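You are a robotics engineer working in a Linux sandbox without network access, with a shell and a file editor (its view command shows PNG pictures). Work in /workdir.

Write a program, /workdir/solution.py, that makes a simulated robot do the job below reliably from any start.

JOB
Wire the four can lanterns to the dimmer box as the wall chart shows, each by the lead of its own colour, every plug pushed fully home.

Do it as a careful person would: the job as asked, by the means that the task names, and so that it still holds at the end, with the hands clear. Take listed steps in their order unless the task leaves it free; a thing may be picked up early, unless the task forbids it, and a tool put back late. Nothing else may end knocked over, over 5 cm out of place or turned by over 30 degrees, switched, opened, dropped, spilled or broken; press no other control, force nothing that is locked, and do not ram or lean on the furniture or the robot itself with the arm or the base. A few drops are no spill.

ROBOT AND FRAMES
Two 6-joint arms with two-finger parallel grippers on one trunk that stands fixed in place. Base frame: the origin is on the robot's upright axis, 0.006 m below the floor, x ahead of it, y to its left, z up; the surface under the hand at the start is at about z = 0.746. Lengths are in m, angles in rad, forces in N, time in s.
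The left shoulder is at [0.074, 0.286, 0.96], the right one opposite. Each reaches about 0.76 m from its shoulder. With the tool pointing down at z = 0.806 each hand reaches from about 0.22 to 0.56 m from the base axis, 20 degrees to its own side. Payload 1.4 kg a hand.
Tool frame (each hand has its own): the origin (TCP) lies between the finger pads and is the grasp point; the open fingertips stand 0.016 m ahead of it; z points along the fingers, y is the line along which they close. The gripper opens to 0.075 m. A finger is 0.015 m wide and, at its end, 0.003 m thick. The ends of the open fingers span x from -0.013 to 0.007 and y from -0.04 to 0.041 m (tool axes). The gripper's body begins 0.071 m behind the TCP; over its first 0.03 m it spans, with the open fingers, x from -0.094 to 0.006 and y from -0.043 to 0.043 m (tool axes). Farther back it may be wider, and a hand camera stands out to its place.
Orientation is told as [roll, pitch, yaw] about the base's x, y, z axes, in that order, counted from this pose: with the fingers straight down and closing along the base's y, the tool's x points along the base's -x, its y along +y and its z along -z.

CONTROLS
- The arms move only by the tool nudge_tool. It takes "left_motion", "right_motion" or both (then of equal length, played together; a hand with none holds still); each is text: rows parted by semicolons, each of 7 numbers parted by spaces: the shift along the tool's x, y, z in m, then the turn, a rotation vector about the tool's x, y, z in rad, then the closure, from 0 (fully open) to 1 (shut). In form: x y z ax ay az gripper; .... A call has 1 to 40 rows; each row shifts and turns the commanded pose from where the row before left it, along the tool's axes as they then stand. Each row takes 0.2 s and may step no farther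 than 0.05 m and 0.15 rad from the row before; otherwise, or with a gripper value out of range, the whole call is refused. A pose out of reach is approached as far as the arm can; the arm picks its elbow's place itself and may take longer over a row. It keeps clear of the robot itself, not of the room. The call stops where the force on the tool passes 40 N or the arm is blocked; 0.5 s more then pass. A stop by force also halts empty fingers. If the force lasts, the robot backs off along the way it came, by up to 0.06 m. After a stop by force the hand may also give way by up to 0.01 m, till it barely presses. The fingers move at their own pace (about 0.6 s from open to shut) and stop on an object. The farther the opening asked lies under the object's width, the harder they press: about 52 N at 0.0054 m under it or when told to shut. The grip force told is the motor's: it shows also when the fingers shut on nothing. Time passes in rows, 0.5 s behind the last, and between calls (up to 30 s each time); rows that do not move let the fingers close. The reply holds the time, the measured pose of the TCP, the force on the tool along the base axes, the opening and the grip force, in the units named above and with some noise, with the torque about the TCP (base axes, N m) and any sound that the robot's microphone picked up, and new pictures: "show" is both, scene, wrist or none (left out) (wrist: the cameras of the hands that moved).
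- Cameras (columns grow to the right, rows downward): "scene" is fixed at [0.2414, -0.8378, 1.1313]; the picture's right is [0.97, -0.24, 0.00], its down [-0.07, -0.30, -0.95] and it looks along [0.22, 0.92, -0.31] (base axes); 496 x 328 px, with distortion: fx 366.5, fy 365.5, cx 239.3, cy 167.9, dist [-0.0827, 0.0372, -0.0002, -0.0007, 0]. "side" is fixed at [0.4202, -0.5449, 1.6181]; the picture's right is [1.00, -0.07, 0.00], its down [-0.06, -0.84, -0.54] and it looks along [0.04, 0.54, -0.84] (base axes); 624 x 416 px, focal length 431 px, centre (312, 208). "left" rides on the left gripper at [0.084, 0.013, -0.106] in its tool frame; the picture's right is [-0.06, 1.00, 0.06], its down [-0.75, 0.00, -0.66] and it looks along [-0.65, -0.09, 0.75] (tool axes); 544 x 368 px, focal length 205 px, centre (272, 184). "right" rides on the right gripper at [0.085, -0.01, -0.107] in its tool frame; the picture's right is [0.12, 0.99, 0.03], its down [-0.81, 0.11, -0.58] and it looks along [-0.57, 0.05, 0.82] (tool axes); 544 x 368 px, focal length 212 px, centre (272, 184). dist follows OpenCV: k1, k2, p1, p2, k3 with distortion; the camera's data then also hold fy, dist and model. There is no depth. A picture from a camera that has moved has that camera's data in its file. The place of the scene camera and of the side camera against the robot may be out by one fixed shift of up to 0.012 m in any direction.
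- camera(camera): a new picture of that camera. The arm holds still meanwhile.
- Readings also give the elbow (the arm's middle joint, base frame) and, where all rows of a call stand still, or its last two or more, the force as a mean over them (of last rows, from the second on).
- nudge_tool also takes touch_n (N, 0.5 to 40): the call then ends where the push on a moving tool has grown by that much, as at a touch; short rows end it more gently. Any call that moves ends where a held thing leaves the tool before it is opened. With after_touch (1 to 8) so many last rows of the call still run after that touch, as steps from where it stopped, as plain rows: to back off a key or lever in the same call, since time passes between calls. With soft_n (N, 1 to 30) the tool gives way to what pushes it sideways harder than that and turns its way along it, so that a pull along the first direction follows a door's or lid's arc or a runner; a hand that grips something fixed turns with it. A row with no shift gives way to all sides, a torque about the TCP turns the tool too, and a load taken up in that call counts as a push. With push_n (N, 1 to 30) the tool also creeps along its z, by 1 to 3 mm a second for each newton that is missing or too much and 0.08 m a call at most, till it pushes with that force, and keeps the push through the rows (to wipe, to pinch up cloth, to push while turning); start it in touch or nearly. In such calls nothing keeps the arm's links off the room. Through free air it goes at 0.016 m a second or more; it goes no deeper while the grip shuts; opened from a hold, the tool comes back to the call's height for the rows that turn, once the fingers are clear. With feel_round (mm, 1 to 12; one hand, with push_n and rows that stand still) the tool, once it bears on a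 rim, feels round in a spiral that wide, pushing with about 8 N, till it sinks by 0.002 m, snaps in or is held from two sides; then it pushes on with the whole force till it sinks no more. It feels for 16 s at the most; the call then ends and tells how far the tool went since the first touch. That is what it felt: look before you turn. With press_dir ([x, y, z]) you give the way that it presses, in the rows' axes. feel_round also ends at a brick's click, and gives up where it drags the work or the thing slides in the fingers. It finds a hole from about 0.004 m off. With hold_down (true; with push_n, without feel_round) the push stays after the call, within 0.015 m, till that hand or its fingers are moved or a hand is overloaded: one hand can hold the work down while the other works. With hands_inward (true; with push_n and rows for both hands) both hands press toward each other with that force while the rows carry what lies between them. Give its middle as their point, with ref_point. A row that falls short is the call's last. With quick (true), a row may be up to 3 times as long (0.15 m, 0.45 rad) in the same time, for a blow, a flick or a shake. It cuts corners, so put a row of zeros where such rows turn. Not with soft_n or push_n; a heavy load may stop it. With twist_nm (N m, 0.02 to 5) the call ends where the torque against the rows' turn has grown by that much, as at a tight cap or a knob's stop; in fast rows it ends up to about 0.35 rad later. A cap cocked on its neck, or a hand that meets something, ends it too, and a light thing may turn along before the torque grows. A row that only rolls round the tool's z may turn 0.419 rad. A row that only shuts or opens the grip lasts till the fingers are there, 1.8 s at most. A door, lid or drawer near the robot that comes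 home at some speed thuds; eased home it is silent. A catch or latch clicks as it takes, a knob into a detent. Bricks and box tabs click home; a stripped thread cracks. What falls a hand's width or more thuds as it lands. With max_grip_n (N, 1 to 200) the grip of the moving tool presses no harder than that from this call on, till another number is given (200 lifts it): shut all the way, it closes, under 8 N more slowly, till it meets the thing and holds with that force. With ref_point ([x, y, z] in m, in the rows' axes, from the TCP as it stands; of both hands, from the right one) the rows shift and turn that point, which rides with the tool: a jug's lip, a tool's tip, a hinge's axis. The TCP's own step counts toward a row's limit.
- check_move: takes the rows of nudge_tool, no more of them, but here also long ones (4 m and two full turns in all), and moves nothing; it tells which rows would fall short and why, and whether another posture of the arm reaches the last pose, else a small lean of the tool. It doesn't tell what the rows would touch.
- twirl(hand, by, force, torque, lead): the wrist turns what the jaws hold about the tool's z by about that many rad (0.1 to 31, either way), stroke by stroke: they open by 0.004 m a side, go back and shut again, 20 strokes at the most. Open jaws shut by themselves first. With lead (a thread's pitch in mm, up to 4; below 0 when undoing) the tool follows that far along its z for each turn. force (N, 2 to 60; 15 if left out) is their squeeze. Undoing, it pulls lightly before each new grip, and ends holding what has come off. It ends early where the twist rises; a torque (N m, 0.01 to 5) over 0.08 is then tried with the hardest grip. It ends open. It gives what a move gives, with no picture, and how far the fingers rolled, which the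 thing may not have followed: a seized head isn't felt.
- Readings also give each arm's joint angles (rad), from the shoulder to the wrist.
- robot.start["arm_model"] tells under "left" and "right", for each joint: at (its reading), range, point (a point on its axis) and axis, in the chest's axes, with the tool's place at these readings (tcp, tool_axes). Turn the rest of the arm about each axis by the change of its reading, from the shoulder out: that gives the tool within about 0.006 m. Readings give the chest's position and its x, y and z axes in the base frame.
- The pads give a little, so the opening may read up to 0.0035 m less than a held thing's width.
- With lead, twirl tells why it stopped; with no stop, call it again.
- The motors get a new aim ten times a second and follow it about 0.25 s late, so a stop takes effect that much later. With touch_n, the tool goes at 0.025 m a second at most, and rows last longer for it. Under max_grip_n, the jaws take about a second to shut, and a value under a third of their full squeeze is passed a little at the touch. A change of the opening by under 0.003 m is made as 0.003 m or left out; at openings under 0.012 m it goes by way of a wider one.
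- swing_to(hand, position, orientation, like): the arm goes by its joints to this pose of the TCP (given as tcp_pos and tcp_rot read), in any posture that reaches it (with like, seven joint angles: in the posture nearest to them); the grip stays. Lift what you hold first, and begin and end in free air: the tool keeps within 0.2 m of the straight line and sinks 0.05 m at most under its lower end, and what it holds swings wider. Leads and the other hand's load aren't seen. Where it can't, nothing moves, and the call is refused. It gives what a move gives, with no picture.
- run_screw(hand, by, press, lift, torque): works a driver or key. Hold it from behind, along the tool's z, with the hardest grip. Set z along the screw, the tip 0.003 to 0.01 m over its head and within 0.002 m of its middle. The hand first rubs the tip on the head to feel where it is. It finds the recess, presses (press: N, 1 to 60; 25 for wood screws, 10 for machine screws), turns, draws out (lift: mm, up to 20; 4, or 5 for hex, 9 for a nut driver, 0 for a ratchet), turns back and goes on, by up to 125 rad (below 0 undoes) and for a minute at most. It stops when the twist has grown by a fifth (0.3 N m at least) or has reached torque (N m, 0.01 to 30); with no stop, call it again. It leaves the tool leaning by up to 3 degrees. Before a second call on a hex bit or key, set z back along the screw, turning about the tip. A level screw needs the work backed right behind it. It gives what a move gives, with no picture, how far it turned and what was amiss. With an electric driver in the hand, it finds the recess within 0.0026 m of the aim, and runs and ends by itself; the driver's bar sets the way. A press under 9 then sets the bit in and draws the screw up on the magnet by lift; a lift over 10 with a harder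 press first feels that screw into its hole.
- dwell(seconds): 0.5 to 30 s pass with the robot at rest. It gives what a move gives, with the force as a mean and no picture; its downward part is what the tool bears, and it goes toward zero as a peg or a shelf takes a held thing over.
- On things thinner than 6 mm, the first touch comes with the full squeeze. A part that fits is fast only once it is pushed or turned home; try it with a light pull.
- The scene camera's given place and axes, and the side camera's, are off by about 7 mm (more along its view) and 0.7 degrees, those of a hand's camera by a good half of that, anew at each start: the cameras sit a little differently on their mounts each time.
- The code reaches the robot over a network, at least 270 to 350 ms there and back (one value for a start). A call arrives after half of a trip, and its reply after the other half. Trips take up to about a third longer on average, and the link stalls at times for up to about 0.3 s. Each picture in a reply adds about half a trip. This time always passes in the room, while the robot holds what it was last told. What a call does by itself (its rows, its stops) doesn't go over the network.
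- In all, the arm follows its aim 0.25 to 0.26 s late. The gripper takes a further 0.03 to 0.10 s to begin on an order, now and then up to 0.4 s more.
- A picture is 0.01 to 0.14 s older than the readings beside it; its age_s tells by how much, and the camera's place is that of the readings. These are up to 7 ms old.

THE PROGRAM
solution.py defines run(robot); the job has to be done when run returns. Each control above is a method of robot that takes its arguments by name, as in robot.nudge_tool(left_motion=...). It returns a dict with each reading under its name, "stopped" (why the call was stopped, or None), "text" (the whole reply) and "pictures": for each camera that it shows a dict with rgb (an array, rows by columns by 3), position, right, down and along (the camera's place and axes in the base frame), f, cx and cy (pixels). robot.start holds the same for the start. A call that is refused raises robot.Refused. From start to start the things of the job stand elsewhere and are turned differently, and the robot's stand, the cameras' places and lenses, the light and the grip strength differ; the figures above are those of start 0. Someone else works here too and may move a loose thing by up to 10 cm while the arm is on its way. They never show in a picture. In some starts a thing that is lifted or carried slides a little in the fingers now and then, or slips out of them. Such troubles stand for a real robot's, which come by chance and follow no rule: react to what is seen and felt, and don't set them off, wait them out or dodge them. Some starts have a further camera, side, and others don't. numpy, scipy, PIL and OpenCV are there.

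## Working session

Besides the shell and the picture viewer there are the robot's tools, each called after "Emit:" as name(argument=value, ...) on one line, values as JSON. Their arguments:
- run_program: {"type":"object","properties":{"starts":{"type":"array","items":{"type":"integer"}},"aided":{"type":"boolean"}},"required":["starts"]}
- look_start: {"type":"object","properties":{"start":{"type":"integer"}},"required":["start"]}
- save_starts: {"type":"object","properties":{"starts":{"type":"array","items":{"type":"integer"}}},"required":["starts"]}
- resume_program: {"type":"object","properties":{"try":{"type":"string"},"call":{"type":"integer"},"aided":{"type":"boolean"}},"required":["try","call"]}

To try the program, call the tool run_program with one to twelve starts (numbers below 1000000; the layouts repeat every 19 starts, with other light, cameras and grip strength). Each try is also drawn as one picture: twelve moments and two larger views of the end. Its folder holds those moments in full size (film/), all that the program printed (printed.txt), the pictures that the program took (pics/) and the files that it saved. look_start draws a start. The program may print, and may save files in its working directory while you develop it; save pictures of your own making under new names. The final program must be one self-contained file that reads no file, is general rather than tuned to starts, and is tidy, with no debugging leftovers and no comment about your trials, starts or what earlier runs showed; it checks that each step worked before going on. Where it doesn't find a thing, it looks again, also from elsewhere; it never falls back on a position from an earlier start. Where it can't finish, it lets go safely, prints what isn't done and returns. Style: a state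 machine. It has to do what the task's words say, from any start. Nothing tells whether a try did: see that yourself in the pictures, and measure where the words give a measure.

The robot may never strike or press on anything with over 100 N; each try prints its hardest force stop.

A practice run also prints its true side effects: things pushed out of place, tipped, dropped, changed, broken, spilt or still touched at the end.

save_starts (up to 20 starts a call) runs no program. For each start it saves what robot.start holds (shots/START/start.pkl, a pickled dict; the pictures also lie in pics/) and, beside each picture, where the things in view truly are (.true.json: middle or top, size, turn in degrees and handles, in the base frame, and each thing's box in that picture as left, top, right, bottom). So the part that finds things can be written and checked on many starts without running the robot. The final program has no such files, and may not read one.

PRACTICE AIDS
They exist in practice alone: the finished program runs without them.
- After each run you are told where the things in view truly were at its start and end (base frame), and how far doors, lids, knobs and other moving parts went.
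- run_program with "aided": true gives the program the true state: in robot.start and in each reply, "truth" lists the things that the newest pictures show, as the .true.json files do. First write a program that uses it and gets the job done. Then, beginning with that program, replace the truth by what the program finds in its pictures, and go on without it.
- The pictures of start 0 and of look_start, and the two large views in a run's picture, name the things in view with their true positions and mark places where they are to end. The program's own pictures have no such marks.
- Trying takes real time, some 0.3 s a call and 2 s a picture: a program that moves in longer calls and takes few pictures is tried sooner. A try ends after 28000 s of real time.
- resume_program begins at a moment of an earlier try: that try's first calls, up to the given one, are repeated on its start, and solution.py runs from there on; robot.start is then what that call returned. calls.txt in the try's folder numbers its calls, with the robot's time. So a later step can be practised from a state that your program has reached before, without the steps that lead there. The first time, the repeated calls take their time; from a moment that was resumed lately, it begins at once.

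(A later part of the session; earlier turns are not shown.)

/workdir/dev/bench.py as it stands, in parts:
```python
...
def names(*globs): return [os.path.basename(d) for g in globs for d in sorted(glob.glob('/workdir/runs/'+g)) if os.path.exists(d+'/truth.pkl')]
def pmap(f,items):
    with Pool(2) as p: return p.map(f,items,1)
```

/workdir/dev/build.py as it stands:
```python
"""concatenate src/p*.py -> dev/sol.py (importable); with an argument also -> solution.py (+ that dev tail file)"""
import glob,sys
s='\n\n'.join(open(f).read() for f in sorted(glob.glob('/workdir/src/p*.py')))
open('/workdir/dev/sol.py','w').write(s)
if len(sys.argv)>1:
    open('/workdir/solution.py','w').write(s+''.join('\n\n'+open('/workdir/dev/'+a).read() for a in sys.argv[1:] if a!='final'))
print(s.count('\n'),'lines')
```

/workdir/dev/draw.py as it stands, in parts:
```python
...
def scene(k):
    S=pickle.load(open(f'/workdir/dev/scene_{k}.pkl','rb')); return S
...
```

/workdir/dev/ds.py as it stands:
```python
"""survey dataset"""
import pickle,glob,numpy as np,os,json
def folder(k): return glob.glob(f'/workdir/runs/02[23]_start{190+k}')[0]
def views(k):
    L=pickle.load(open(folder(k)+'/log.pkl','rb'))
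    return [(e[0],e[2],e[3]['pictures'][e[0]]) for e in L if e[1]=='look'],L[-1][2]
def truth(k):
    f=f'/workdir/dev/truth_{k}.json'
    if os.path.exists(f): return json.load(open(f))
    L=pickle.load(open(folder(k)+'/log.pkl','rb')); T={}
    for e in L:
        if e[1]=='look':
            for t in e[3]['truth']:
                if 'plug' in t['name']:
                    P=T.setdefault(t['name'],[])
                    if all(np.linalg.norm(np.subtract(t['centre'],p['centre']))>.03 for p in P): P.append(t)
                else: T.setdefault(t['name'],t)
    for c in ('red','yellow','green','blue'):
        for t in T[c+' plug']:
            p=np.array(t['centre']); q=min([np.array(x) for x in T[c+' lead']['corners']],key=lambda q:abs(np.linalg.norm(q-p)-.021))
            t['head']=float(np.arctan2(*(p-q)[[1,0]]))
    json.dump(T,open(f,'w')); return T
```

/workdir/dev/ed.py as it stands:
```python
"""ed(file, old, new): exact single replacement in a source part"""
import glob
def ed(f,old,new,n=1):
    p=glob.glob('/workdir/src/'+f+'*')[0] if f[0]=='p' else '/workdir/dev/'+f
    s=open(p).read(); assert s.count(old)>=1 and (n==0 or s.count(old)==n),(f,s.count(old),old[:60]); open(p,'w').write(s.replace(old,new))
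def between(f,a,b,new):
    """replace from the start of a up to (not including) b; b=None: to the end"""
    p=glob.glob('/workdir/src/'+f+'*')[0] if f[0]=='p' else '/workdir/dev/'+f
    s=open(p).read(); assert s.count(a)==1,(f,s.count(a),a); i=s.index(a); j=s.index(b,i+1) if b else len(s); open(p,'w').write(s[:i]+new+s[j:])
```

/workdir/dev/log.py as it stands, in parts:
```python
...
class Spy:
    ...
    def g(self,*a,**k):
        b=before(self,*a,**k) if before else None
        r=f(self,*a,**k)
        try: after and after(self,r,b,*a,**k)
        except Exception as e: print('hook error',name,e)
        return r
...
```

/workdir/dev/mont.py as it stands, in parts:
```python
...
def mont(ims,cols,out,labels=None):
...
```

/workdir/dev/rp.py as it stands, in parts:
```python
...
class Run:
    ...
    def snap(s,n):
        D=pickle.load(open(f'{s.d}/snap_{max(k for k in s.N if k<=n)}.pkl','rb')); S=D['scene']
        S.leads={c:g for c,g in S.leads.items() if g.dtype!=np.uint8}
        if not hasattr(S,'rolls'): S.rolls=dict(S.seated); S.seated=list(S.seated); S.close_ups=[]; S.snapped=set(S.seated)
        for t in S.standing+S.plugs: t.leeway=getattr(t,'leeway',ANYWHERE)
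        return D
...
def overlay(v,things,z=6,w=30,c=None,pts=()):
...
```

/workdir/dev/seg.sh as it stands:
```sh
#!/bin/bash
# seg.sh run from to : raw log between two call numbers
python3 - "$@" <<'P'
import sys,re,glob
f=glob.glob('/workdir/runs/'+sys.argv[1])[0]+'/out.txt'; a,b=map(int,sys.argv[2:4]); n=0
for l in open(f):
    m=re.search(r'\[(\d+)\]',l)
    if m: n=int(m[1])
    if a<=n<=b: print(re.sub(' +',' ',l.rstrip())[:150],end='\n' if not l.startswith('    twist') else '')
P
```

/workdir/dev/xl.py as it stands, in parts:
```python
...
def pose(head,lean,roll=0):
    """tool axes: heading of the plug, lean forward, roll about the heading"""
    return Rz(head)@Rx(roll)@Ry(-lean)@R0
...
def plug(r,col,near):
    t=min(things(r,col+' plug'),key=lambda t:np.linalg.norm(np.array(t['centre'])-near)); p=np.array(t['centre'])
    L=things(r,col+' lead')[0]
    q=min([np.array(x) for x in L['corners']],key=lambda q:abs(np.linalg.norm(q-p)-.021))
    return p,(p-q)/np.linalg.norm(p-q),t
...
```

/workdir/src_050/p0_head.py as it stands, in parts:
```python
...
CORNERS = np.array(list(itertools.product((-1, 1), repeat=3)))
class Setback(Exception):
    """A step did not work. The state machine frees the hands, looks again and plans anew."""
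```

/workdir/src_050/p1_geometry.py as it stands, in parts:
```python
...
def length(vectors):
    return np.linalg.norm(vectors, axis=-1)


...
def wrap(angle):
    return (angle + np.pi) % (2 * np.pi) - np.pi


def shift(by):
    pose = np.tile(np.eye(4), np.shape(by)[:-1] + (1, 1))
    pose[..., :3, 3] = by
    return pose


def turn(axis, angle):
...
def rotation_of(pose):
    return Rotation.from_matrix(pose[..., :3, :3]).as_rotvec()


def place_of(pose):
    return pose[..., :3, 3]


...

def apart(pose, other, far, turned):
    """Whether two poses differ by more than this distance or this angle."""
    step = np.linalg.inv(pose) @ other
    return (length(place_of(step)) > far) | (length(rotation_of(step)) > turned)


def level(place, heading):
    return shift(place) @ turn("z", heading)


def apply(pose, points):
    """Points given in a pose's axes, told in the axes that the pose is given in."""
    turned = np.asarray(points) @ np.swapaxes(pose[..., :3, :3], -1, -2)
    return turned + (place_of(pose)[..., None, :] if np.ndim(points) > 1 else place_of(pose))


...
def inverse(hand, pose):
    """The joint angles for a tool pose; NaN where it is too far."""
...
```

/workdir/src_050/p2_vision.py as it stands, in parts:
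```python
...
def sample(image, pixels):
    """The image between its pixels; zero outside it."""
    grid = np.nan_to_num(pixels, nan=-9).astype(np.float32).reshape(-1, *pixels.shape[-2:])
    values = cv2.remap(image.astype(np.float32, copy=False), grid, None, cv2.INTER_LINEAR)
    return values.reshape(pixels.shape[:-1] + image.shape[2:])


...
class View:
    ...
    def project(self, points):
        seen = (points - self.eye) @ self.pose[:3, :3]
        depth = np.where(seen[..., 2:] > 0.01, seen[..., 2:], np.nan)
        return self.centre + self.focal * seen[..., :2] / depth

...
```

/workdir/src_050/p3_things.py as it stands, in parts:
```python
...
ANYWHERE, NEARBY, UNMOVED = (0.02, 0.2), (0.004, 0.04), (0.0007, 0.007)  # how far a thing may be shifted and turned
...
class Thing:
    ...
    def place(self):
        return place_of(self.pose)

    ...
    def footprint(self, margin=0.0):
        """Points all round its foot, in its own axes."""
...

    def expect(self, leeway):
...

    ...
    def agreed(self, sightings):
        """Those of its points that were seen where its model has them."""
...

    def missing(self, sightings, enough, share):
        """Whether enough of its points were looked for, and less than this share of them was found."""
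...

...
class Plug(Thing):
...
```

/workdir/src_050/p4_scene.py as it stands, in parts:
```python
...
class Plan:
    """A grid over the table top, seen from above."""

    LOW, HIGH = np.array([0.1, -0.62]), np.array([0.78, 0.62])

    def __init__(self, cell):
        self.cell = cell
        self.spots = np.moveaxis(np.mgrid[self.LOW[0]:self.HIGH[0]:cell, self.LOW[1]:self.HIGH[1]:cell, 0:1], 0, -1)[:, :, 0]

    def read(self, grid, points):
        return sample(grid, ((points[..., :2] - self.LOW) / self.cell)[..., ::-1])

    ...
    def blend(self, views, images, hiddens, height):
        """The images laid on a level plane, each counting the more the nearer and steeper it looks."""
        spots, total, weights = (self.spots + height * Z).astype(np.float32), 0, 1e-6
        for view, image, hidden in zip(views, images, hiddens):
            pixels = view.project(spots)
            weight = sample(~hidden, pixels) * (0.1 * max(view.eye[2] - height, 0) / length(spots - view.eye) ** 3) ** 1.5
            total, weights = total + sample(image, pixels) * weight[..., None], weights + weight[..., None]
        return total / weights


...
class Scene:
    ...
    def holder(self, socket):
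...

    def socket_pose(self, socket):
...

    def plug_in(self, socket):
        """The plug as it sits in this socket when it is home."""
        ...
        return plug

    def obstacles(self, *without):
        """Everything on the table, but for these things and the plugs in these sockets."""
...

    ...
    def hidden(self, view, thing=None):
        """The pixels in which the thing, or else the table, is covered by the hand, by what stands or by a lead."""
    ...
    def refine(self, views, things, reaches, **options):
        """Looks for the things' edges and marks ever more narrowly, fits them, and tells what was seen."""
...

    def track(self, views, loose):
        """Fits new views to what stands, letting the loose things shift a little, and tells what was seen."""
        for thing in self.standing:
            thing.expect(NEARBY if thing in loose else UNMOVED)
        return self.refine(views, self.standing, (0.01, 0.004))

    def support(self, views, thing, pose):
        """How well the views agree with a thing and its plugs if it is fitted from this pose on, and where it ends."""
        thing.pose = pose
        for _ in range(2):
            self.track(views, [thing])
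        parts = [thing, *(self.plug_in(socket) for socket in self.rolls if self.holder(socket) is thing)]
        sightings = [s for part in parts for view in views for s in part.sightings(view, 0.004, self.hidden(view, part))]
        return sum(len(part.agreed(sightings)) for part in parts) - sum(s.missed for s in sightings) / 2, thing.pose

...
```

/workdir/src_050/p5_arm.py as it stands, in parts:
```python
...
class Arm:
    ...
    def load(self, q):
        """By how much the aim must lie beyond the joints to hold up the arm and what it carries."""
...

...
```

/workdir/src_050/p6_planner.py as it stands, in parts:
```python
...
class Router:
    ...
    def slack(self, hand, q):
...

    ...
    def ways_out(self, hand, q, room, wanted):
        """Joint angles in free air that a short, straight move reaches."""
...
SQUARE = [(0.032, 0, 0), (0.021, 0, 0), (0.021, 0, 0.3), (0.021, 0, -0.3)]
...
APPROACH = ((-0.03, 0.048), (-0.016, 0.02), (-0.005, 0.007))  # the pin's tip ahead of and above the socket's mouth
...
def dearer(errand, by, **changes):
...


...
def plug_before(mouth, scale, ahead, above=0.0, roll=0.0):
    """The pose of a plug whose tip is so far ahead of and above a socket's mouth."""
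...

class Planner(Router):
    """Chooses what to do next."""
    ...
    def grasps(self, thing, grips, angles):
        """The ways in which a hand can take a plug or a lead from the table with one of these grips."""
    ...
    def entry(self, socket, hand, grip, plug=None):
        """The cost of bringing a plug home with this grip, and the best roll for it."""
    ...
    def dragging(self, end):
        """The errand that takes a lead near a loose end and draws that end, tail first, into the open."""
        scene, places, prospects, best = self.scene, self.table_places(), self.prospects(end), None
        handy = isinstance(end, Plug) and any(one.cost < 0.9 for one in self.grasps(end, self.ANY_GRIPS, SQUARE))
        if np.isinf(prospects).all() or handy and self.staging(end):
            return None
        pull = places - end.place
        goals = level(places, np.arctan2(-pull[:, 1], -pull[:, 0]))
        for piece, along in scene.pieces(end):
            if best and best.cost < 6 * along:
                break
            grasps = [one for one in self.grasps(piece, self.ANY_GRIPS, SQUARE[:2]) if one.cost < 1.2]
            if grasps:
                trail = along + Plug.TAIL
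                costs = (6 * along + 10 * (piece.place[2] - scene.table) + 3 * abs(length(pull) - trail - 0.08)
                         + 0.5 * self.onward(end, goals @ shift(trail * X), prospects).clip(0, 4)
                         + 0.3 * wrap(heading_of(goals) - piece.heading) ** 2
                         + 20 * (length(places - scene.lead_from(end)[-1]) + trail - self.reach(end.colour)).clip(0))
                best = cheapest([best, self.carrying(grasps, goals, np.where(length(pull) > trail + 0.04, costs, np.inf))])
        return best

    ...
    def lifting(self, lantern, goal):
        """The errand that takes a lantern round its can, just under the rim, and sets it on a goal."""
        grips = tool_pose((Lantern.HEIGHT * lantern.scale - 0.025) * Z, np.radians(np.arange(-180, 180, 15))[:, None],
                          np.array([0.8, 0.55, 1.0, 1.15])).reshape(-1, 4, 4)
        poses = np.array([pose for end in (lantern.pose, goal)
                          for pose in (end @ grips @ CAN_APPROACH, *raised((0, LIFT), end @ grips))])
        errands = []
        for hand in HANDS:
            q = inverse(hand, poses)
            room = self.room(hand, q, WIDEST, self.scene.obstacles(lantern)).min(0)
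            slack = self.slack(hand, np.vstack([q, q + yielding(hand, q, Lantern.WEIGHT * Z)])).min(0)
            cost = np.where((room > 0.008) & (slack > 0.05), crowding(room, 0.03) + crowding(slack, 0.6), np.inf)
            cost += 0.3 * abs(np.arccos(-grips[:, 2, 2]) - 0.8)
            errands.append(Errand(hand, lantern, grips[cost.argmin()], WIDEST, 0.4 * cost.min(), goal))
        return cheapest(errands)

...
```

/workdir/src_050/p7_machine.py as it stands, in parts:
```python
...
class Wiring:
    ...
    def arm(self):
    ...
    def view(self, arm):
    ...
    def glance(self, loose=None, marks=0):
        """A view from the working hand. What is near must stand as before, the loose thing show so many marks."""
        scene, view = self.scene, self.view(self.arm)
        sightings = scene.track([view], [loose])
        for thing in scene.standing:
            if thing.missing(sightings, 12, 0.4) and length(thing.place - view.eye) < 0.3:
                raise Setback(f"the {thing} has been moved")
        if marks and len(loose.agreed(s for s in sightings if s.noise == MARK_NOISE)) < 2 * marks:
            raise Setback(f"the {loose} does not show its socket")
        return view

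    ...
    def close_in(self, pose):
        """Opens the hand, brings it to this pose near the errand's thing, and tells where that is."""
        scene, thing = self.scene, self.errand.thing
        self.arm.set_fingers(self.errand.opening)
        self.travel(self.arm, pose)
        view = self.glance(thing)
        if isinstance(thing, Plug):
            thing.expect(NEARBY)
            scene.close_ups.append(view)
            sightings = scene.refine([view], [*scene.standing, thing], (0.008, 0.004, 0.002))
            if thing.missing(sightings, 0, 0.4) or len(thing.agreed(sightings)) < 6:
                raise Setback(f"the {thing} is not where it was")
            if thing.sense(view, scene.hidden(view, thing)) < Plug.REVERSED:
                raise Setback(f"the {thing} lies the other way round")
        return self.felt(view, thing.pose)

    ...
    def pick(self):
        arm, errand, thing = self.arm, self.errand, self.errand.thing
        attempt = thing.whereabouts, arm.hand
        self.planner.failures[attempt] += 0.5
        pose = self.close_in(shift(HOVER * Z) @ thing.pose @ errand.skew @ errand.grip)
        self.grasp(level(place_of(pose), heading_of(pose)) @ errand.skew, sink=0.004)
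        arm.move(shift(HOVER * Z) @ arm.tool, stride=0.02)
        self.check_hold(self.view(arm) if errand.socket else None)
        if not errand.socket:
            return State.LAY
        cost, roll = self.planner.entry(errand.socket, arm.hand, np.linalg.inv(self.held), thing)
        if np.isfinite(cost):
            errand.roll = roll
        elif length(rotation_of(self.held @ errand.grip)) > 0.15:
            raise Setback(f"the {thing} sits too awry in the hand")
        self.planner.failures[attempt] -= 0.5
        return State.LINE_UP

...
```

```bash
cd /workdir/dev; python3 - <<'P'
import json,glob,numpy as np
for k in range(19):
    xs=[];ls=[]
    for f in glob.glob(f'/workdir/shots/{k}/pics/*.true.json') or glob.glob(f'/workdir/shots/{k}/*.true.json'):
        T=json.load(open(f))
        xs+=[t['centre'] for t in T['things'] if 'plug' in t['name']]
        ls+=[c for t in T['things'] if 'lead' in t['name'] for c in t['corners']]
    print(k,np.min(xs,0)[:2],np.max(xs,0)[:2],np.min(ls,0)[:2],np.max(ls,0)[:2])
P
cat maps.py; python3 maps.py 050_start199 433 471
```

```text
0 [ 0.262 -0.346] [0.502 0.337] [ 0.267 -0.325] [0.502 0.316]
1 [ 0.299 -0.244] [0.491 0.371] [ 0.292 -0.224] [0.484 0.352]
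2 [ 0.269 -0.258] [0.456 0.436] [ 0.176 -0.238] [0.45  0.429]
3 [ 0.202 -0.347] [0.381 0.222] [ 0.179 -0.328] [0.38  0.203]
4 [ 0.319 -0.421] [0.532 0.221] [ 0.324 -0.401] [0.526 0.201]
5 [ 0.251 -0.386] [0.503 0.262] [ 0.256 -0.375] [0.485 0.241]
6 [ 0.32 -0.28] [0.502 0.265] [ 0.309 -0.271] [0.502 0.245]
7 [ 0.277 -0.381] [0.435 0.327] [ 0.29 -0.36] [0.434 0.309]
8 [ 0.295 -0.345] [0.499 0.199] [ 0.29  -0.325] [0.496 0.185]
9 [ 0.272 -0.347] [0.489 0.398] [ 0.279 -0.327] [0.472 0.379]
10 [ 0.315 -0.299] [0.496 0.36 ] [ 0.306 -0.28 ] [0.492 0.341]
11 [ 0.22  -0.356] [0.448 0.346] [ 0.226 -0.335] [0.448 0.326]
12 [ 0.23  -0.373] [0.417 0.299] [ 0.235 -0.357] [0.409 0.28 ]
13 [ 0.309 -0.363] [0.436 0.317] [ 0.275 -0.342] [0.433 0.296]
14 [ 0.257 -0.441] [0.423 0.198] [ 0.252 -0.423] [0.42  0.176]
15 [ 0.217 -0.259] [0.426 0.263] [ 0.217 -0.239] [0.411 0.25 ]
16 [ 0.27  -0.211] [0.457 0.33 ] [ 0.265 -0.197] [0.477 0.311]
17 [ 0.294 -0.409] [0.465 0.16 ] [ 0.252 -0.39 ] [0.46  0.144]
18 [ 0.247 -0.391] [0.539 0.172] [ 0.261 -0.371] [0.527 0.152]
"""maps.py run n1 n2 ... : lead maps of snapshots"""
from rp import *
from draw import draw
import sys
ims=[];L=[]
for a in sys.argv[1:]:
    if 'start' in a: R=Run(a); continue
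    ims.append(draw(R.snap(int(a))['scene'])[40:]); L.append(R.d.split('start')[-1]+':'+a)
mont(ims,3,'/workdir/view/a.png',L)
```

View /workdir/view/a.png

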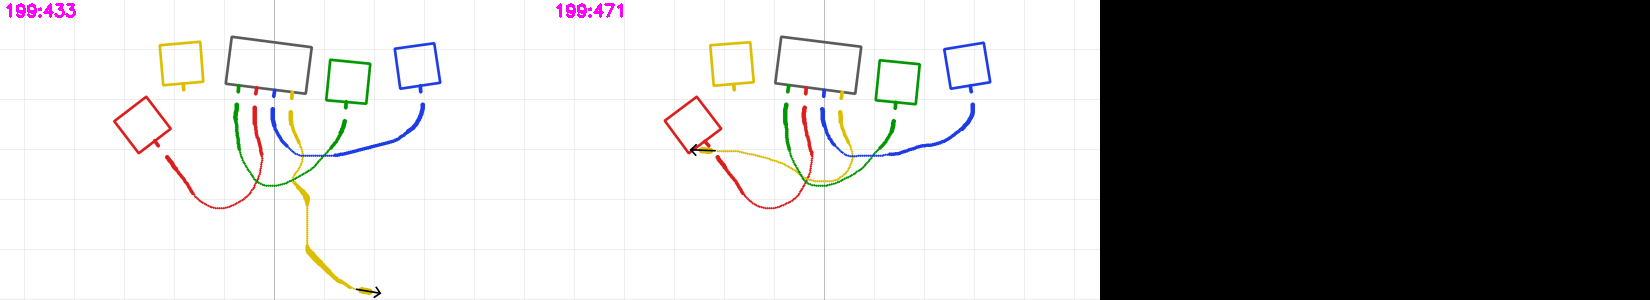

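```bash
cd /workdir/dev; python3 - <<'P'
from ed import *
ed('p4','np.array([0.1, -0.62])','np.array([0.15, -0.62])')
ed('p4','.astype(np.float32), 0, 1e-6','.astype(np.float32), 0, 0.02')
P
python3 build.py; time python3 t_look.py '050_start199' '050_start193' '050_start194' '050_start202' 2>&1 | tail -60
```

```text
2136 lines
050_start199 16 looks, needlessly unsure 0, max 7s
050_start193 11 looks, needlessly unsure 0, max 5s
050_start194 19 looks, needlessly unsure 0, max 18s
050_start202 16 looks, needlessly unsure 0, max 17s
real	3m9.876s
user	5m54.461s
sys	0m5.065s
```

```bash
cd /workdir/dev; diff -r ../src ../src_050; cat t_glance.py t_survey.py t_plan.py
```

```text
diff -r ../src/p4_scene.py ../src_050/p4_scene.py
7c7
<     LOW, HIGH = np.array([0.15, -0.62]), np.array([0.78, 0.62])
---
>     LOW, HIGH = np.array([0.1, -0.62]), np.array([0.78, 0.62])
30c30
<         spots, total, weights = (self.spots + height * Z).astype(np.float32), 0, 0.02
---
>         spots, total, weights = (self.spots + height * Z).astype(np.float32), 0, 1e-6
"""first glance of each line-up / pick: what is missing, marks seen on the holder"""
from bench import *
import sys
def one(name):
    R=Run(name); o=[name[-3:]]
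    st=[(int(m[1]),m[2]) for m in re.finditer(r'^\[(\d+)\] t\d+ r\d+ (\w+)',open(R.d+'/out.txt').read(),re.M)]
    for (n,a),(m,b) in itertools.pairwise(st):
        ks=[k for k in sorted(R.M) if n<k<=m]
        if a in('pick','line_up','lift_lantern','regrip') and ks:
            D=R.snap(n); S=D['scene']; h=S.holder(D['errand'].socket) if a=='line_up' else None
            for i,k in enumerate(ks[:3 if h else 1]):
                v=R.view(k,S); sg=S.track([v],[h] if i==0 else [])
                if h and i==0: o.append(f"{'B' if h is S.box else 'L'}{len(h.agreed([s for s in sg if s.noise==0.3]))//2}"+(f'@{k}' if len(h.agreed([s for s in sg if s.noise==0.3]))//2<(4 if h is S.box else 1) else ''))
                for t in S.standing:
                    if t.missing(sg,10,0.45): o.append(f'<{k} {a}{i} {t.colour}{"*"*(t is h)} {len(t.agreed(sg))}/{sum(len(s.points)+s.missed for s in sg if s.thing is t)} d{length(t.place-v.eye):.2f}>')
    return ' '.join(o)
if __name__=='__main__':
    for o in pmap(one,names(*sys.argv[1:])): print(o)
import os; os.environ['OMP_NUM_THREADS']='1'; os.environ['OPENBLAS_NUM_THREADS']='1'
from sol import *
import ds,sys,time,pickle
np.set_printoptions(precision=1,suppress=True,linewidth=200)
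def read(r,h):
    T=shift(r[h+'_tcp_pos']); T[:3,:3]=Rotation.from_euler('xyz',r[h+'_tcp_rot']).as_matrix(); return T@FINGERS_DOWN
def mk(h,r,c,o=[]): return View(c,h,inverse(h,read(r,h)),r[h+'_width'],o)
def load(k,use=(0,1,2,3,4,5,7)):
    V,st=ds.views(k); S=Scene(0.741)
    for h in HANDS: S.mounts[h]=true_mount([mk(h,st,st['pictures'][h])])
    O=dict(left='right',right='left')
    return S,[mk(*v,arm_hulls(O[v[0]],inverse(O[v[0]],read(v[1],O[v[0]])),0,S.mounts[O[v[0]]])) for i,v in enumerate(V) if i//2 in use]
def report(k,S):
    T=ds.truth(k); E=[];A=[];P=[];B=[]
    for t in S.standing:
        n='dimmer box' if t is S.box else t.colour+' can lantern'
        if n in T: E.append(t.place[:2]-T[n]['centre'][:2]); A.append(np.degrees(wrap(t.heading-np.radians(T[n]['yaw']+90))))
    for p in S.plugs:
        t=min(T[p.colour+' plug'],key=lambda t:length(p.place-t['centre'])); P.append(length((p.place-t['centre'])[:2]-np.mean(E,0))); B.append(np.degrees(wrap(p.heading-t['head'])))
    return f"{k} tab {1000*(S.table-T['blue can lantern']['foot_top_z'][0]):.1f} s {S.scale/(T['blue can lantern']['size'][2]/.167):.3f} shift {np.mean(E,0)*1000} dev {length(E-np.mean(E,0)).max()*1000:.1f} yaw {np.array(A)} plugs {len(P)} {max(P)*1000:.1f} {max(np.abs(B)):.0f}"
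def one(k):
    S,views=load(k); t=time.time(); ok=S.survey(views)
    if not ok: return f'{k} failed'
    o=report(k,S)+f' t {time.time()-t:.0f} '+''
    t=time.time(); S.trace_leads(views[:8]); o+=f'trace {time.time()-t:.1f} '+str([round(len(l)*4/S.scale) for l in S.leads.values()])
    o+=' haven '+str([round(length(h.place-S.box.place)*1000) for h in S.havens()])+' pin '+str({c:round(l.distance(S.other_leads(None)).min()*1000) for c,l in S.lanterns.items() if l.distance(S.other_leads(None)).min()<0.002})
    pickle.dump(S,open(f'scene_{k}.pkl','wb')); return o
if __name__=='__main__':
    from multiprocessing import Pool
    cv2.setNumThreads(1)
    for o in Pool(2).imap(one,[int(a) for a in sys.argv[1:]] or range(19)): print(o,flush=True)
import os; os.environ['OMP_NUM_THREADS']='1'; os.environ['OPENBLAS_NUM_THREADS']='1'
from draw import *
import time,sys,traceback
sk=lambda s:s.colour[0]+'LB'[s.on_box]
def one(k):
    S=scene(k); S.chart=CH; P=Planner(S); o=f'{k:2d} '; T=[]; ims=[]
    try:
      for n in range(16):
        if not S.pending: break
        t=time.time(); e=P.next_errand(); T.append(time.time()-t)
        if not e: o+=' STUCK '+' '.join(map(sk,S.pending)); break
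        th=e.thing
        if isinstance(th,(Lantern,Box)):
            o+=f'[{th.colour[:3]} {e.hand[0]} {length(place_of(e.goal)-th.place)*100:.0f}cm {np.degrees(wrap(heading_of(e.goal)-th.heading)):.0f}] '
            ims.append(draw(S,extra=[(apply(e.goal,th.footprint()),COL[th.colour])]))
            th.pose=e.goal@shift(-.022*X*isinstance(th,Box))
        elif e.socket:
            o+=f'{sk(e.socket)}{e.hand[0]}{e.cost:.1f}'+'s'*int(abs(rotation_of(e.skew)[2])>.01)+'t'*int(abs(rotation_of(e.skew)[0])>.01)+' '
            for ot in S.plugs:
                if ot is not th and ot.colour==th.colour:
                    a=S.plug_in(e.socket).end; d=ot.place-a
                    if length(d)>.38: ot.pose=level((*(a+unit(d)*.38)[:2],ot.place[2]),np.arctan2(d[1],d[0]))
                    S.leads[th.colour]=np.linspace(th.end,ot.end,100); S.leads[th.colour][-9:]=apply(ot.pose,np.outer(np.linspace(-.055,-.023,9),X))
            S.rolls[e.socket]=e.roll; S.seated.append(e.socket); S.leads[th.colour]=S.drape(th,S.plug_in(e.socket).pose); S.plugs.remove(th)
        else:
            if isinstance(th,Piece):
                pl=min((p for p in S.plugs if p.colour==th.colour),key=lambda p:length(p.end-th.end)); g=e.goal@shift(length(pl.place-th.place)*X)
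                o+=f'<drag {th.colour[0]}{e.hand[0]}{e.cost:.1f}> '
            else: pl,g=th,e.goal; o+=f'({th.colour[0]}{e.hand[0]}{e.cost:.1f} {length(place_of(g)-th.place)*100:.0f}cm) '
            ims.append(draw(S,extra=[(np.linspace(th.place,place_of(e.goal),20),(0,0,0)),(apply(g,np.outer(np.linspace(-.02,.02,20),X)),(255,0,255))]))
            S.leads[pl.colour]=S.drape(pl,g); pl.pose=g
    except Exception: o+=traceback.format_exc()
    return o+f' t {max(T):.0f}/{sum(T):.0f}',ims,k
from multiprocessing import Pool
I=[];N=[]
for o,ims,k in Pool(2).imap(one,[int(a) for a in sys.argv[1:]] or range(19)): print(o,flush=True); I+=ims; N+=[k]*len(ims)
pickle.dump((I,N),open('/tmp/ims.pkl','wb'))
if I: mont([i[20:300] for i in I[:12]],3,'../view/a.png',N[:12])
```

```bash
cd /workdir/dev; cat > t_wide.py <<'P'
"""narrow against wide fit for all glances"""
from bench import *
import sys,copy
def one(name):
    R=Run(name); o=[name[-3:]]; N=0
    st=[(int(m[1]),m[2]) for m in re.finditer(r'^\[(\d+)\] t\d+ r\d+ (\w+)',open(R.d+'/out.txt').read(),re.M)]
    for (n,a),(m,b) in itertools.pairwise(st):
        ks=[k for k in sorted(R.M) if n<k<=m]
        if a in('pick','line_up','lift_lantern','regrip','shove_box') and ks:
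            res=[]
            for wide in (0,1):
                D=R.snap(n); S=D['scene']; h=S.holder(D['errand'].socket) if a=='line_up' else None
                v=R.view(ks[0],S); T=v.tool
                if wide:
                    for t in S.standing: t.expect(UNMOVED)
                    S.refine([v],S.standing,(.025,.015),play=.01)
                sg=S.track([v],[h])
                res.append((sum(len(t.agreed(sg)) for t in S.standing),sum(len(s.points)+s.missed for s in sg),place_of(v.tool-T)*1000,''.join(t.colour[0] for t in S.standing if t.missing(sg,12,.4) and length(t.place-v.eye)<.3)))
            N+=1
            if length(res[0][2]-res[1][2])>1.5 or res[0][3] or res[1][3]: o.append(f'\n {ks[0]} {a} '+' | '.join(f'{r[0]}/{r[1]} {r[2]} {r[3]}' for r in res))
    return ' '.join(o)+f' N={N}'
if __name__=='__main__':
    for o in pmap(one,names(*sys.argv[1:])): print(o)
P
time python3 t_wide.py '050*'
```

```text
191 N=24
192 
 506 pick 10/10 [ 1.  -2.9 -4.7]  | 12/12 [ 2.4 -3.6 -4.6]  
 551 pick 6/15 [-1.3 -0.3 -0.1]  | 14/14 [-4.2 -2.6 -0.6]  N=24
193 
 177 pick 5/23 [-1.8 -1.1 -2.2] r | 34/38 [ 7.9 -8.1 -3.6]  
 210 pick 4/23 [-2.5 -0.7 -2.1] r | 36/38 [ 7.8 -8.1 -3.4]  
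 282 pick 2/8 [-0.  -1.8 -3. ]  | 5/11 [ 6.  -5.2 -3.8]  
 323 pick 1/1 [-0.3  2.   2.2]  | 11/16 [10.  -3.6  0.8]  
 439 pick 6/25 [-4.1 -0.  -3. ] r | 38/40 [ 8.5 -6.5 -3.4]  N=16
194 N=26
195 
 190 line_up 17/18 [-3.1  0.5 -3.1]  | 20/21 [ 1.4 -2.  -2.4]  N=24
197 
 166 pick 28/35 [ 3.3  4.  -3.4]  | 32/35 [ 4.2  2.7 -3.8]  N=22
198 N=18
199 N=22
200 N=20
201 N=18
202 N=23
208 N=24
real	0m46.902s
user	1m21.626s
sys	0m0.609s
```

```bash
cd /workdir/dev; python3 - <<'P'
from ed import *
between('p4','    def track(self, views, loose):','    def support(','''    def track(self, views, loose, reaches=(0.01, 0.004), **options):
        """Fits new views to what stands, letting the loose things shift a little, and tells what was seen."""
        for thing in self.standing:
            thing.expect(NEARBY if thing in loose else UNMOVED)
        return self.refine(views, self.standing, reaches, **options)

    def follow_plug(self, view, plug):
        """Fits a plug to a close view of it. Tells whether it is seen there."""
        shifts = np.array(list(itertools.product(*[np.arange(-8, 9) * 0.0025] * 2, [0])))
        body = apply(shift(shifts) @ plug.frame, np.vstack([CORNERS * Plug.HALF * part for part in (0.3, 0.75)]))
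        fill = sample(view.masks[plug.colour] & ~self.hidden(view), view.project(body)).mean(1)
        if plug in self.plugs:
            plug.pose = shift(shifts[np.argmax(fill - 12 * length(shifts))]) @ plug.pose
        plug.expect(NEARBY)
        self.close_ups.append(view)
        sightings = self.refine([view], [*self.standing, plug], (0.008, 0.004, 0.002))
        return len(plug.agreed(sightings)) >= 6 and not plug.missing(sightings, 0, 0.4)

''')
ed('p7','''        sightings = scene.track([view], [loose])
        for thing in scene.standing:''','''        scene.track([view], [], (0.025, 0.015), play=0.01)
        sightings = scene.track([view], [loose])
        for thing in scene.standing:''')
between('p7','            thing.expect(NEARBY)\n','                raise Setback(f"the {thing} is not where','            if not scene.follow_plug(view, thing):\n')
P
python3 build.py; cat > t_pick.py <<'P'
"""pick glances: old and new plug fit, in the tool's axes"""
from bench import *
import sys,copy
def one(name):
    R=Run(name); o=[name[-3:]]; N=0; ims=[]
    st=[(int(m[1]),m[2]) for m in re.finditer(r'^\[(\d+)\] t\d+ r\d+ (\w+)',open(R.d+'/out.txt').read(),re.M)]
    for (n,a),(m,b) in itertools.pairwise(st):
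        ks=[k for k in sorted(R.M) if n<k<=m]
        if a in('pick',) and ks:
            e=R.snap(min(k for k in R.N if k>n))['errand']
            if not isinstance(e.thing,Plug): continue
            res=[]
            for new in (0,1):
                S=R.snap(n)['scene']
                w=[int(x) for x in re.search(rf'=> {n} \w+ \w+ plug \[([^\]]*)\]',open(R.d+'/out.txt').read())[1].split()]
                p=min(S.plugs,key=lambda p:length(p.place[:2]*1000-w)); v=R.view(ks[0],S)
                if new: S.track([v],[],(.025,.015),play=.01)
                S.track([v],[])
                if new: ok=S.follow_plug(v,p)
                else:
                    p.expect(NEARBY); sg=S.refine([v],[*S.standing,p],(.008,.004,.002)); ok=not(p.missing(sg,0,.4) or len(p.agreed(sg))<6)
                res.append((ok,np.linalg.inv(v.tool)@p.pose,overlay(v,[p],4,30,v.project(p.place))))
            N+=1; d=np.linalg.inv(res[0][1])@res[1][1]
            if not(res[0][0] and res[1][0]) or length(place_of(d))>.0015 or length(rotation_of(d))>.05:
                o.append(f'\n {ks[0]} {res[0][0]} {res[1][0]} {place_of(d)*1000} {np.degrees(rotation_of(d))}'); ims+=[(r[2],f'{name[-3:]} {ks[0]}') for r in res]
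    return ' '.join(o)+f' N={N}',ims
if __name__=='__main__':
    I=[]
    for o,i in pmap(one,names(*sys.argv[1:])): print(o); I+=i
    if I: mont([i[0] for i in I[:24]],6,'../view/a.png',[i[1] for i in I[:24]])
P
time python3 t_pick.py '050*'
```

```text
2146 lines
191 
 542 True True [ 2.2  0.2 -1.1] [-0.2  0.1 -0.4] N=10
192 
 551 True True [-2.5 -0.5  1.5] [-0.1  1.   0.5] N=9
193 
 100 False True [20.9 -0.6  3.1] [ 1.9 -3.9 -7.6] 
 177 False True [16.8 19.1 -0.2] [ 5.6 -0.3  4. ] 
 210 False True [17.3 19.4 -0.2] [5.9 1.8 2.9] 
 282 True True [15.7 -0.3  1.8] [ 9.5 -0.6 -6.3] 
 323 True True [15.8 -0.1  1.6] [ 2.6 -5.7 -3.9] 
 439 False True [16.8 12.7 -0.2] [5.8 2.3 1.4] N=11
194 
 400 True True [ 2.   0.6 -1.3] [-0.6 -0.9 -0.6] 
 674 True True [-1.5  0.   0.3] [ 0.6  0.4 -0. ] N=11
195 
 610 True True [-2.3  0.  -0. ] [-0.3 -4.  -0.7] N=9
197 N=9
198 N=9
199 N=9
200 N=9
201 
 219 True True [-1.9  0.   1. ] [-3.2  0.5 -1.8] N=8
202 
 87 True True [ 1.8  0.2 -0.1] [2.4 3.8 1. ] 
 350 True True [ 2.5  0.1 -1.5] [-1.4 -1.9 -0.3] 
 444 True True [ 1.9  0.  -1.3] [-0.9 -2.7 -0.2] 
 594 True True [-0.9  0.1  0.5] [2.6 0.6 1.3] N=11
208 N=8
real	0m28.231s
user	0m52.603s
sys	0m0.223s
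```

View /workdir/view/a.png

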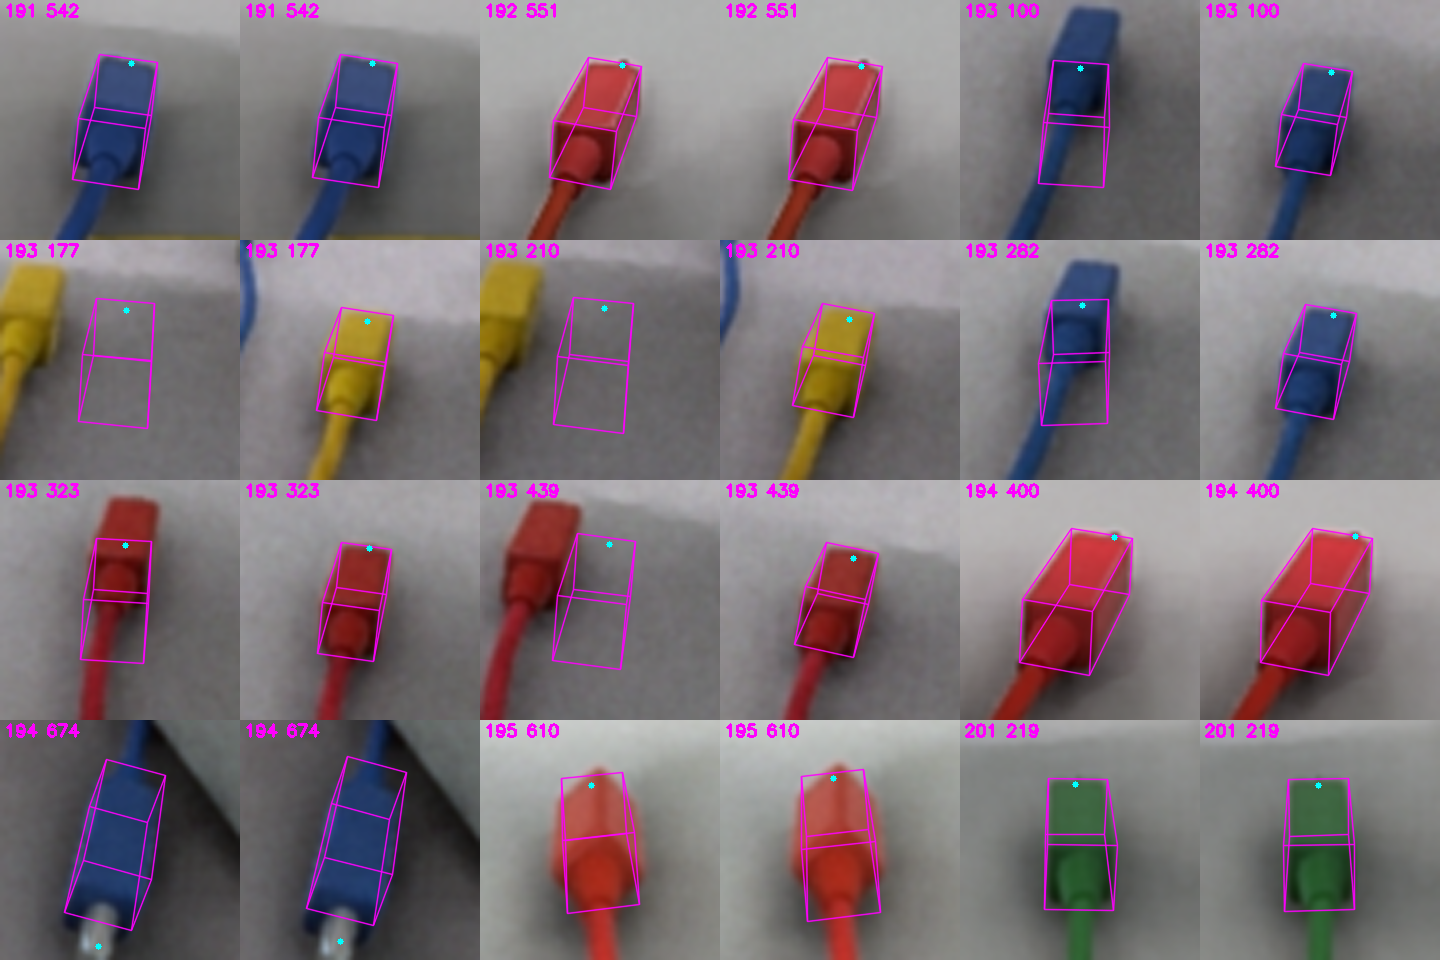

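```bash
cd /workdir/dev; python3 - <<'P'
from ed import *
ed('p4','fill - 12 * length(shifts)','fill - 2 * np.sqrt(length(shifts))')
ed('p1','''def apart(''','''def lean_of(pose):
    """How far a tool's fingers are from pointing straight down."""
    return np.arccos(-pose[..., 2, 2])


def apart(''')
ed('p6','abs(np.arccos(-grips[:, 2, 2]) - 0.8)','abs(lean_of(grips) - 0.8)')
ed('p6','''            grasps = [one for one in self.grasps(piece, self.ANY_GRIPS, SQUARE[:2]) if one.cost < 1.2]
''','''            grasps = [dearer(one, 2 * lean_of(one.grip) ** 2)
                      for one in self.grasps(piece, self.ANY_GRIPS, SQUARE[:2]) if one.cost < 1.2]
''')
P
python3 build.py; ./seg.sh 050_start193 320 345; python3 - <<'P'
from rp import *
R=Run('050_start193'); print(R.N)
D=R.snap(min(k for k in R.N if k>321)); S=D['scene']; e=D['errand']; P=Planner(S); A=D['arms']['right']
q=A['readings']+S.offsets['right']; print(S.offsets['right']*1000,S.offsets['left']*1000)
r,p=np.median(D['slides'],0); held=D['gripped']@shift(r*Z)@turn('y',p)
goal=plug_before(S.socket_pose(e.socket),S.scale,*APPROACH[0],e.roll)@np.linalg.inv(held); g=inverse('right',goal)
print(e.roll,np.round(g,2).tolist(),P.slack('right',g),P.entry(e.socket,'right',np.linalg.inv(held),e.thing))
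load=apply(held,e.thing.footprint()); th=S.obstacles(e.thing)
room=lambda q,floor=.025:P.room('right',q,.012,th,load,floor)
print(room(q[None])*1000,room(g[None])*1000,[len(P.ways_out('right',x,room,w)) for x in (q,g) for w in (.016,.008,.002)])
P
python3 maps.py 050_start193 58 320 436
```

```text
2152 lines
[320] t814 r1113 choose
 => 320 right red plug [310 85] 121 -> rL cost 1.90 lean 0.78 hd -0 roll 0.75 open 0.032
[320] t814 r1114 pick
 shut [327] [0.7] w 0.0105
 held [329] -0.4 2.9 w 0.0105
[329] t833 r1144 line_up
LINE_UP: there is no free way for the right arm
[329] t833 r1145 recover
[331] t836 r1147 lay
 carry [335] lag [ 0.5 -0.9 -1.1]
[336] t847 r1175 let_go
[339] t852 r1180 look
 gaps 6 gB 1.5 yB 1.1 yL 1.1 bB 1.2
 gaps 12 gB 0.6 yB 0.4 yL 0.3 bB 0.5
[44, 58, 65, 83, 97, 100, 102, 130, 137, 160, 174, 177, 179, 207, 210, 212, 240, 247, 265, 279, 286, 306, 320, 329, 339, 367, 382, 396, 403, 422, 436, 439, 441]
[ 8.1  6.   2.3 25.3 -3.4 22.9] [-6.4  9.   7.6 18.4  0.2 20.5]
0.75 [1.17, 1.01, 1.29, 0.09, 2.4, 1.56] 0.5235391834463152 (np.float64(inf), np.float64(0.0))
[32.7] [-0.9] [34, 35, 36, 0, 0, 0]
```

View /workdir/view/a.png

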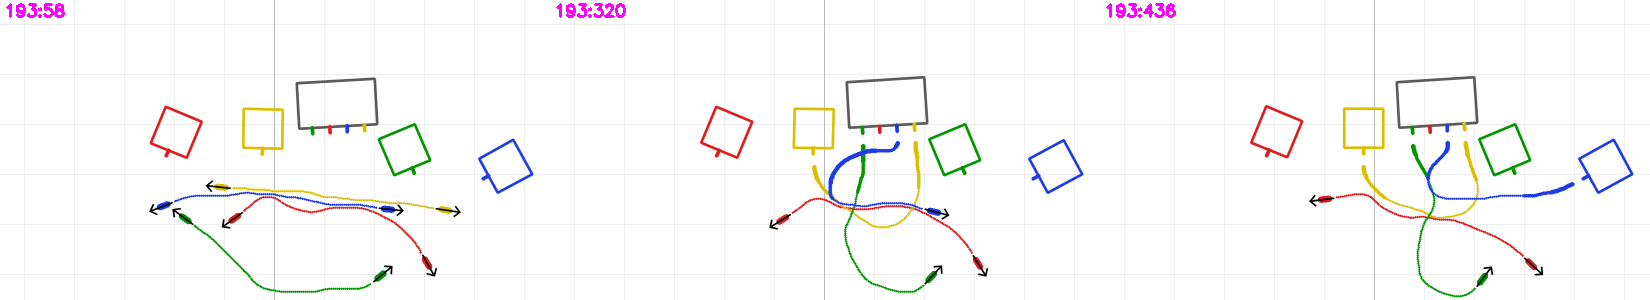

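```bash
cd /workdir/dev; python3 - <<'P'
from ed import *
ed('p7','''        if np.isfinite(cost):
            errand.roll = roll
        elif length(''','''        self.planner.failures[errand.socket, arm.hand] += np.isinf(cost)
        if np.isfinite(cost):
            errand.roll = roll
        elif length(''')
P
ls ../runs/050_start194 | grep -v snap_; ls ../runs | tail -5; cat ../runs/050_start194/printed.txt | tail -5; for f in ../runs/050_start194/*.json ../runs/050_start194/*.txt; do wc -c $f; done; python3 - <<'P'
import pickle
T=pickle.load(open('/workdir/runs/050_start194/truth.pkl','rb'))
k=max(T); 
for t in T[k]: print(t)
P
```

```text
calls.txt
film
film.png
moves.pkl
out.txt
pics
printed.txt
solution.py
truth.pkl
050_start199
050_start200
050_start201
050_start202
050_start208
seated 8 errands 18 setbacks 1
16342 ../runs/050_start194/calls.txt
12304 ../runs/050_start194/out.txt
31 ../runs/050_start194/printed.txt
{'name': 'green lead', 'centre': [0.471, -0.145, 0.76], 'corners': [[0.528, -0.298, 0.779], [0.556, -0.014, 0.778], [0.489, -0.025, 0.762], [0.472, -0.276, 0.765]], 'top_z': 0.779}
{'name': 'green plug', 'centre': [0.573, -0.026, 0.779], 'size': [0.012, 0.012, 0.045], 'yaw': 29.0, 'tilt': 91, 'foot_top_z': [0.773, 0.785]}
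{'name': 'green plug', 'centre': [0.549, -0.299, 0.779], 'size': [0.012, 0.012, 0.045], 'yaw': -134.0, 'tilt': 90, 'foot_top_z': [0.773, 0.785]}
{'name': 'red lead', 'centre': [0.454, 0.048, 0.757], 'corners': [[0.44, -0.055, 0.747], [0.535, -0.042, 0.779], [0.525, 0.184, 0.778], [0.441, 0.136, 0.755]], 'top_z': 0.779}
{'name': 'red plug', 'centre': [0.546, 0.182, 0.779], 'size': [0.012, 0.012, 0.045], 'yaw': -41.0, 'tilt': 91, 'foot_top_z': [0.772, 0.785]}
{'name': 'red plug', 'centre': [0.551, -0.054, 0.779], 'size': [0.012, 0.012, 0.045], 'yaw': 52.0, 'tilt': 90, 'foot_top_z': [0.773, 0.785]}
{'name': 'blue lead', 'centre': [0.45, -0.202, 0.761], 'corners': [[0.461, -0.397, 0.779], [0.514, -0.069, 0.778], [0.458, -0.06, 0.759], [0.454, -0.393, 0.779]], 'top_z': 0.78}
{'name': 'blue plug', 'centre': [0.53, -0.082, 0.779], 'size': [0.012, 0.012, 0.045], 'yaw': -53.0, 'tilt': 92, 'foot_top_z': [0.772, 0.785]}
{'name': 'blue plug', 'centre': [0.481, -0.402, 0.779], 'size': [0.012, 0.012, 0.045], 'yaw': -102.0, 'tilt': 90, 'foot_top_z': [0.773, 0.785]}
{'name': 'yellow lead', 'centre': [0.479, -0.035, 0.756], 'corners': [[0.422, -0.125, 0.746], [0.574, 0.032, 0.78], [0.498, 0.06, 0.746], [0.417, -0.125, 0.753]], 'top_z': 0.78}
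{'name': 'yellow plug', 'centre': [0.594, 0.031, 0.78], 'size': [0.012, 0.012, 0.045], 'yaw': -96.0, 'tilt': 89, 'foot_top_z': [0.773, 0.786]}
{'name': 'yellow plug', 'centre': [0.507, -0.109, 0.78], 'size': [0.012, 0.012, 0.045], 'yaw': 43.0, 'tilt': 89, 'foot_top_z': [0.773, 0.787]}
{'name': 'blue can lantern', 'centre': [0.534, -0.412, 0.823], 'size': [0.081, 0.081, 0.163], 'yaw': -102.0, 'tilt': 0, 'foot_top_z': [0.742, 0.905]}
{'name': 'green can lantern', 'centre': [0.603, -0.301, 0.823], 'size': [0.081, 0.081, 0.163], 'yaw': -92.0, 'tilt': 0, 'foot_top_z': [0.742, 0.905]}
{'name': 'red can lantern', 'centre': [0.599, 0.177, 0.823], 'size': [0.081, 0.081, 0.163], 'yaw': -96.0, 'tilt': 0, 'foot_top_z': [0.742, 0.905]}wc: '../runs/050_start194/*.json': No such file or directory
```

```bash
cd /workdir/dev; cat > judge.py <<'P'
"""true gaps at the end of aided runs, against what the program read"""
from bench import *
import sys
for name in names(*sys.argv[1:]):
    R=Run(name); T=pickle.load(open(R.d+'/truth.pkl','rb')); ks=sorted(T); P={}; P0={}; pl={}
    for k in ks[:14]:
        for t in T[k]: P0[t['name']]=t
    for k in ks[-6:]:
        for t in T[k]:
            if 'plug' in t['name']: pl[t['name'],*np.round(np.array(t['centre'][:2])/.02)]=t
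            P[t['name']]=t
    S=R.snap(9999)['scene']; g=[l for l in open(R.d+'/out.txt') if 'gaps' in l][-1].split()[2:]; g=dict(zip(g[::2],g[1::2]))
    s=np.mean([t['size'][2] for n,t in P.items() if 'lantern' in n])/.167; o=''
    for so in S.seated:
        h=P['dimmer box' if so.on_box else so.colour+' can lantern']; hd=np.radians(h['yaw']); hd+=round(wrap(S.holder(so).heading-hd)/(np.pi/2))*np.pi/2
        c=[t for t in pl.values() if t['name'].startswith(so.colour)]
        t=min(c,key=lambda t:length(t['centre']-S.plug_in(so).place)); l=apply(np.linalg.inv(level(h['centre'],hd)),t['centre'])
        k=so.colour[0]+'LB'[so.on_box]
        o+=f" {k} {(-l[0]-s*((.048 if so.on_box else .041)+.0138))*1000:.1f}/{g[k]}"+(f"(t{t['tilt']})" if abs(t['tilt']-90)>3 else '')
    mv=[f"{n.split()[0]} {length(np.subtract(t['centre'],P0[n]['centre']))*1000:.0f}/{np.degrees(wrap(np.radians(t['yaw']-P0[n]['yaw']))):.0f}" for n,t in P.items() if ('lantern' in n or 'box' in n) and (length(np.subtract(t['centre'],P0[n]['centre']))>.03 or abs(wrap(np.radians(t['yaw']-P0[n]['yaw'])))>.35)]
    print(name[-3:],o,mv)
P
python3 build.py; python3 judge.py '050*'
```

```text
2153 lines
191  yB 0.4/0.2 yL 0.3/0.6 rB 0.7/0.4 gL -0.1/0.5 gB 1.1/0.8 rL 0.3/0.2 bB 0.8/0.4 bL 0.5/0.2 ['red 49/-25', 'green 50/-1']
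192  bL 0.7/2.4 bB 0.7/0.5 yB 0.7/-0.4 rL 0.4/1.7 gL 0.0/1.6 yL 0.4/-0.9 gB 0.4/0.4 rB 0.4/-0.1 ['yellow 57/-10', 'green 8/-22']
193  gB 0.8/1.8 yB 0.3/0.9 yL 0.2/1.4 bB 0.4/1.2 bL -0.0/1.2 []
194  gB 0.1/0.5 gL 0.5/0.2 yB 1.0/4.5 rL -0.3/0.6 bB -0.5/3.2 rB 0.2/1.6 yL 0.7/1.8 bL 0.4/-0.1 ['blue 31/-1', 'dimmer 60/-28', 'yellow 107/1']
195  yL -0.1/1.5 yB 0.7/0.8 gB -0.7/1.6 rB -0.2/1.3 bL -0.1/-0.2 bB 0.2/1.2 gL 0.1/1.8 rL 0.5/1.4 ['yellow 126/73', 'red 28/-96', 'green 49/48']
197  yL -0.1/0.5 bB 0.8/0.7 yB 0.4/0.2 bL 0.2/-0.6 rB 0.6/0.6 gL 0.9/1.1 gB 1.0/0.7 rL 0.2/0.8 ['red 39/-23', 'green 172/24']
198  gB -0.2/0.2 bB 0.5/0.2 gL 0.3/0.6 bL 1.0/1.1 yB 0.8/0.6 yL 0.5/1.0 rB 0.9/0.7 rL -0.3/0.9 ['red 17/25']
199  gL 0.2/0.4 gB 0.1/0.9 rL 0.3/0.7 yB 0.0/0.7 rB -0.0/0.9 bB 0.1/0.9 bL 0.4/0.2 ['yellow 6/24']
200  bL 0.3/0.4 bB -0.8/1.9 yL 0.8/0.1 yB -0.4/0.7 rB -0.2/1.6 gB -0.5/1.4 gL 0.2/1.5 rL 0.3/0.1 ['red 49/-26', 'blue 33/-2', 'green 36/19']
201  bB 0.8/1.1 yL -0.1/-0.1 bL 0.4/-0.8 gB 0.6/0.8 gL 0.3/0.8 rL 1.4/1.9 rB 0.8/0.9 yB 1.1/0.5 ['yellow 22/24']
202  gB 0.9/0.7 gL 0.6/2.2 rB 0.7/0.0 yB 0.2/0.2 bB 0.4/-0.2 bL 0.8/0.4 yL 0.4/0.4 rL -0.1/0.1 ['dimmer 68/11', 'yellow 44/-1', 'red 141/22', 'green 310/-14']
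208  rB 0.9/1.5 gL -0.3/2.0 gB 1.5/2.0 rL 0.2/0.8 bL 0.1/1.0 bB 0.1/1.4 yB 0.5/1.2 yL 0.8/1.4 ['dimmer 77/-1', 'green 334/2', 'red 301/0']
```

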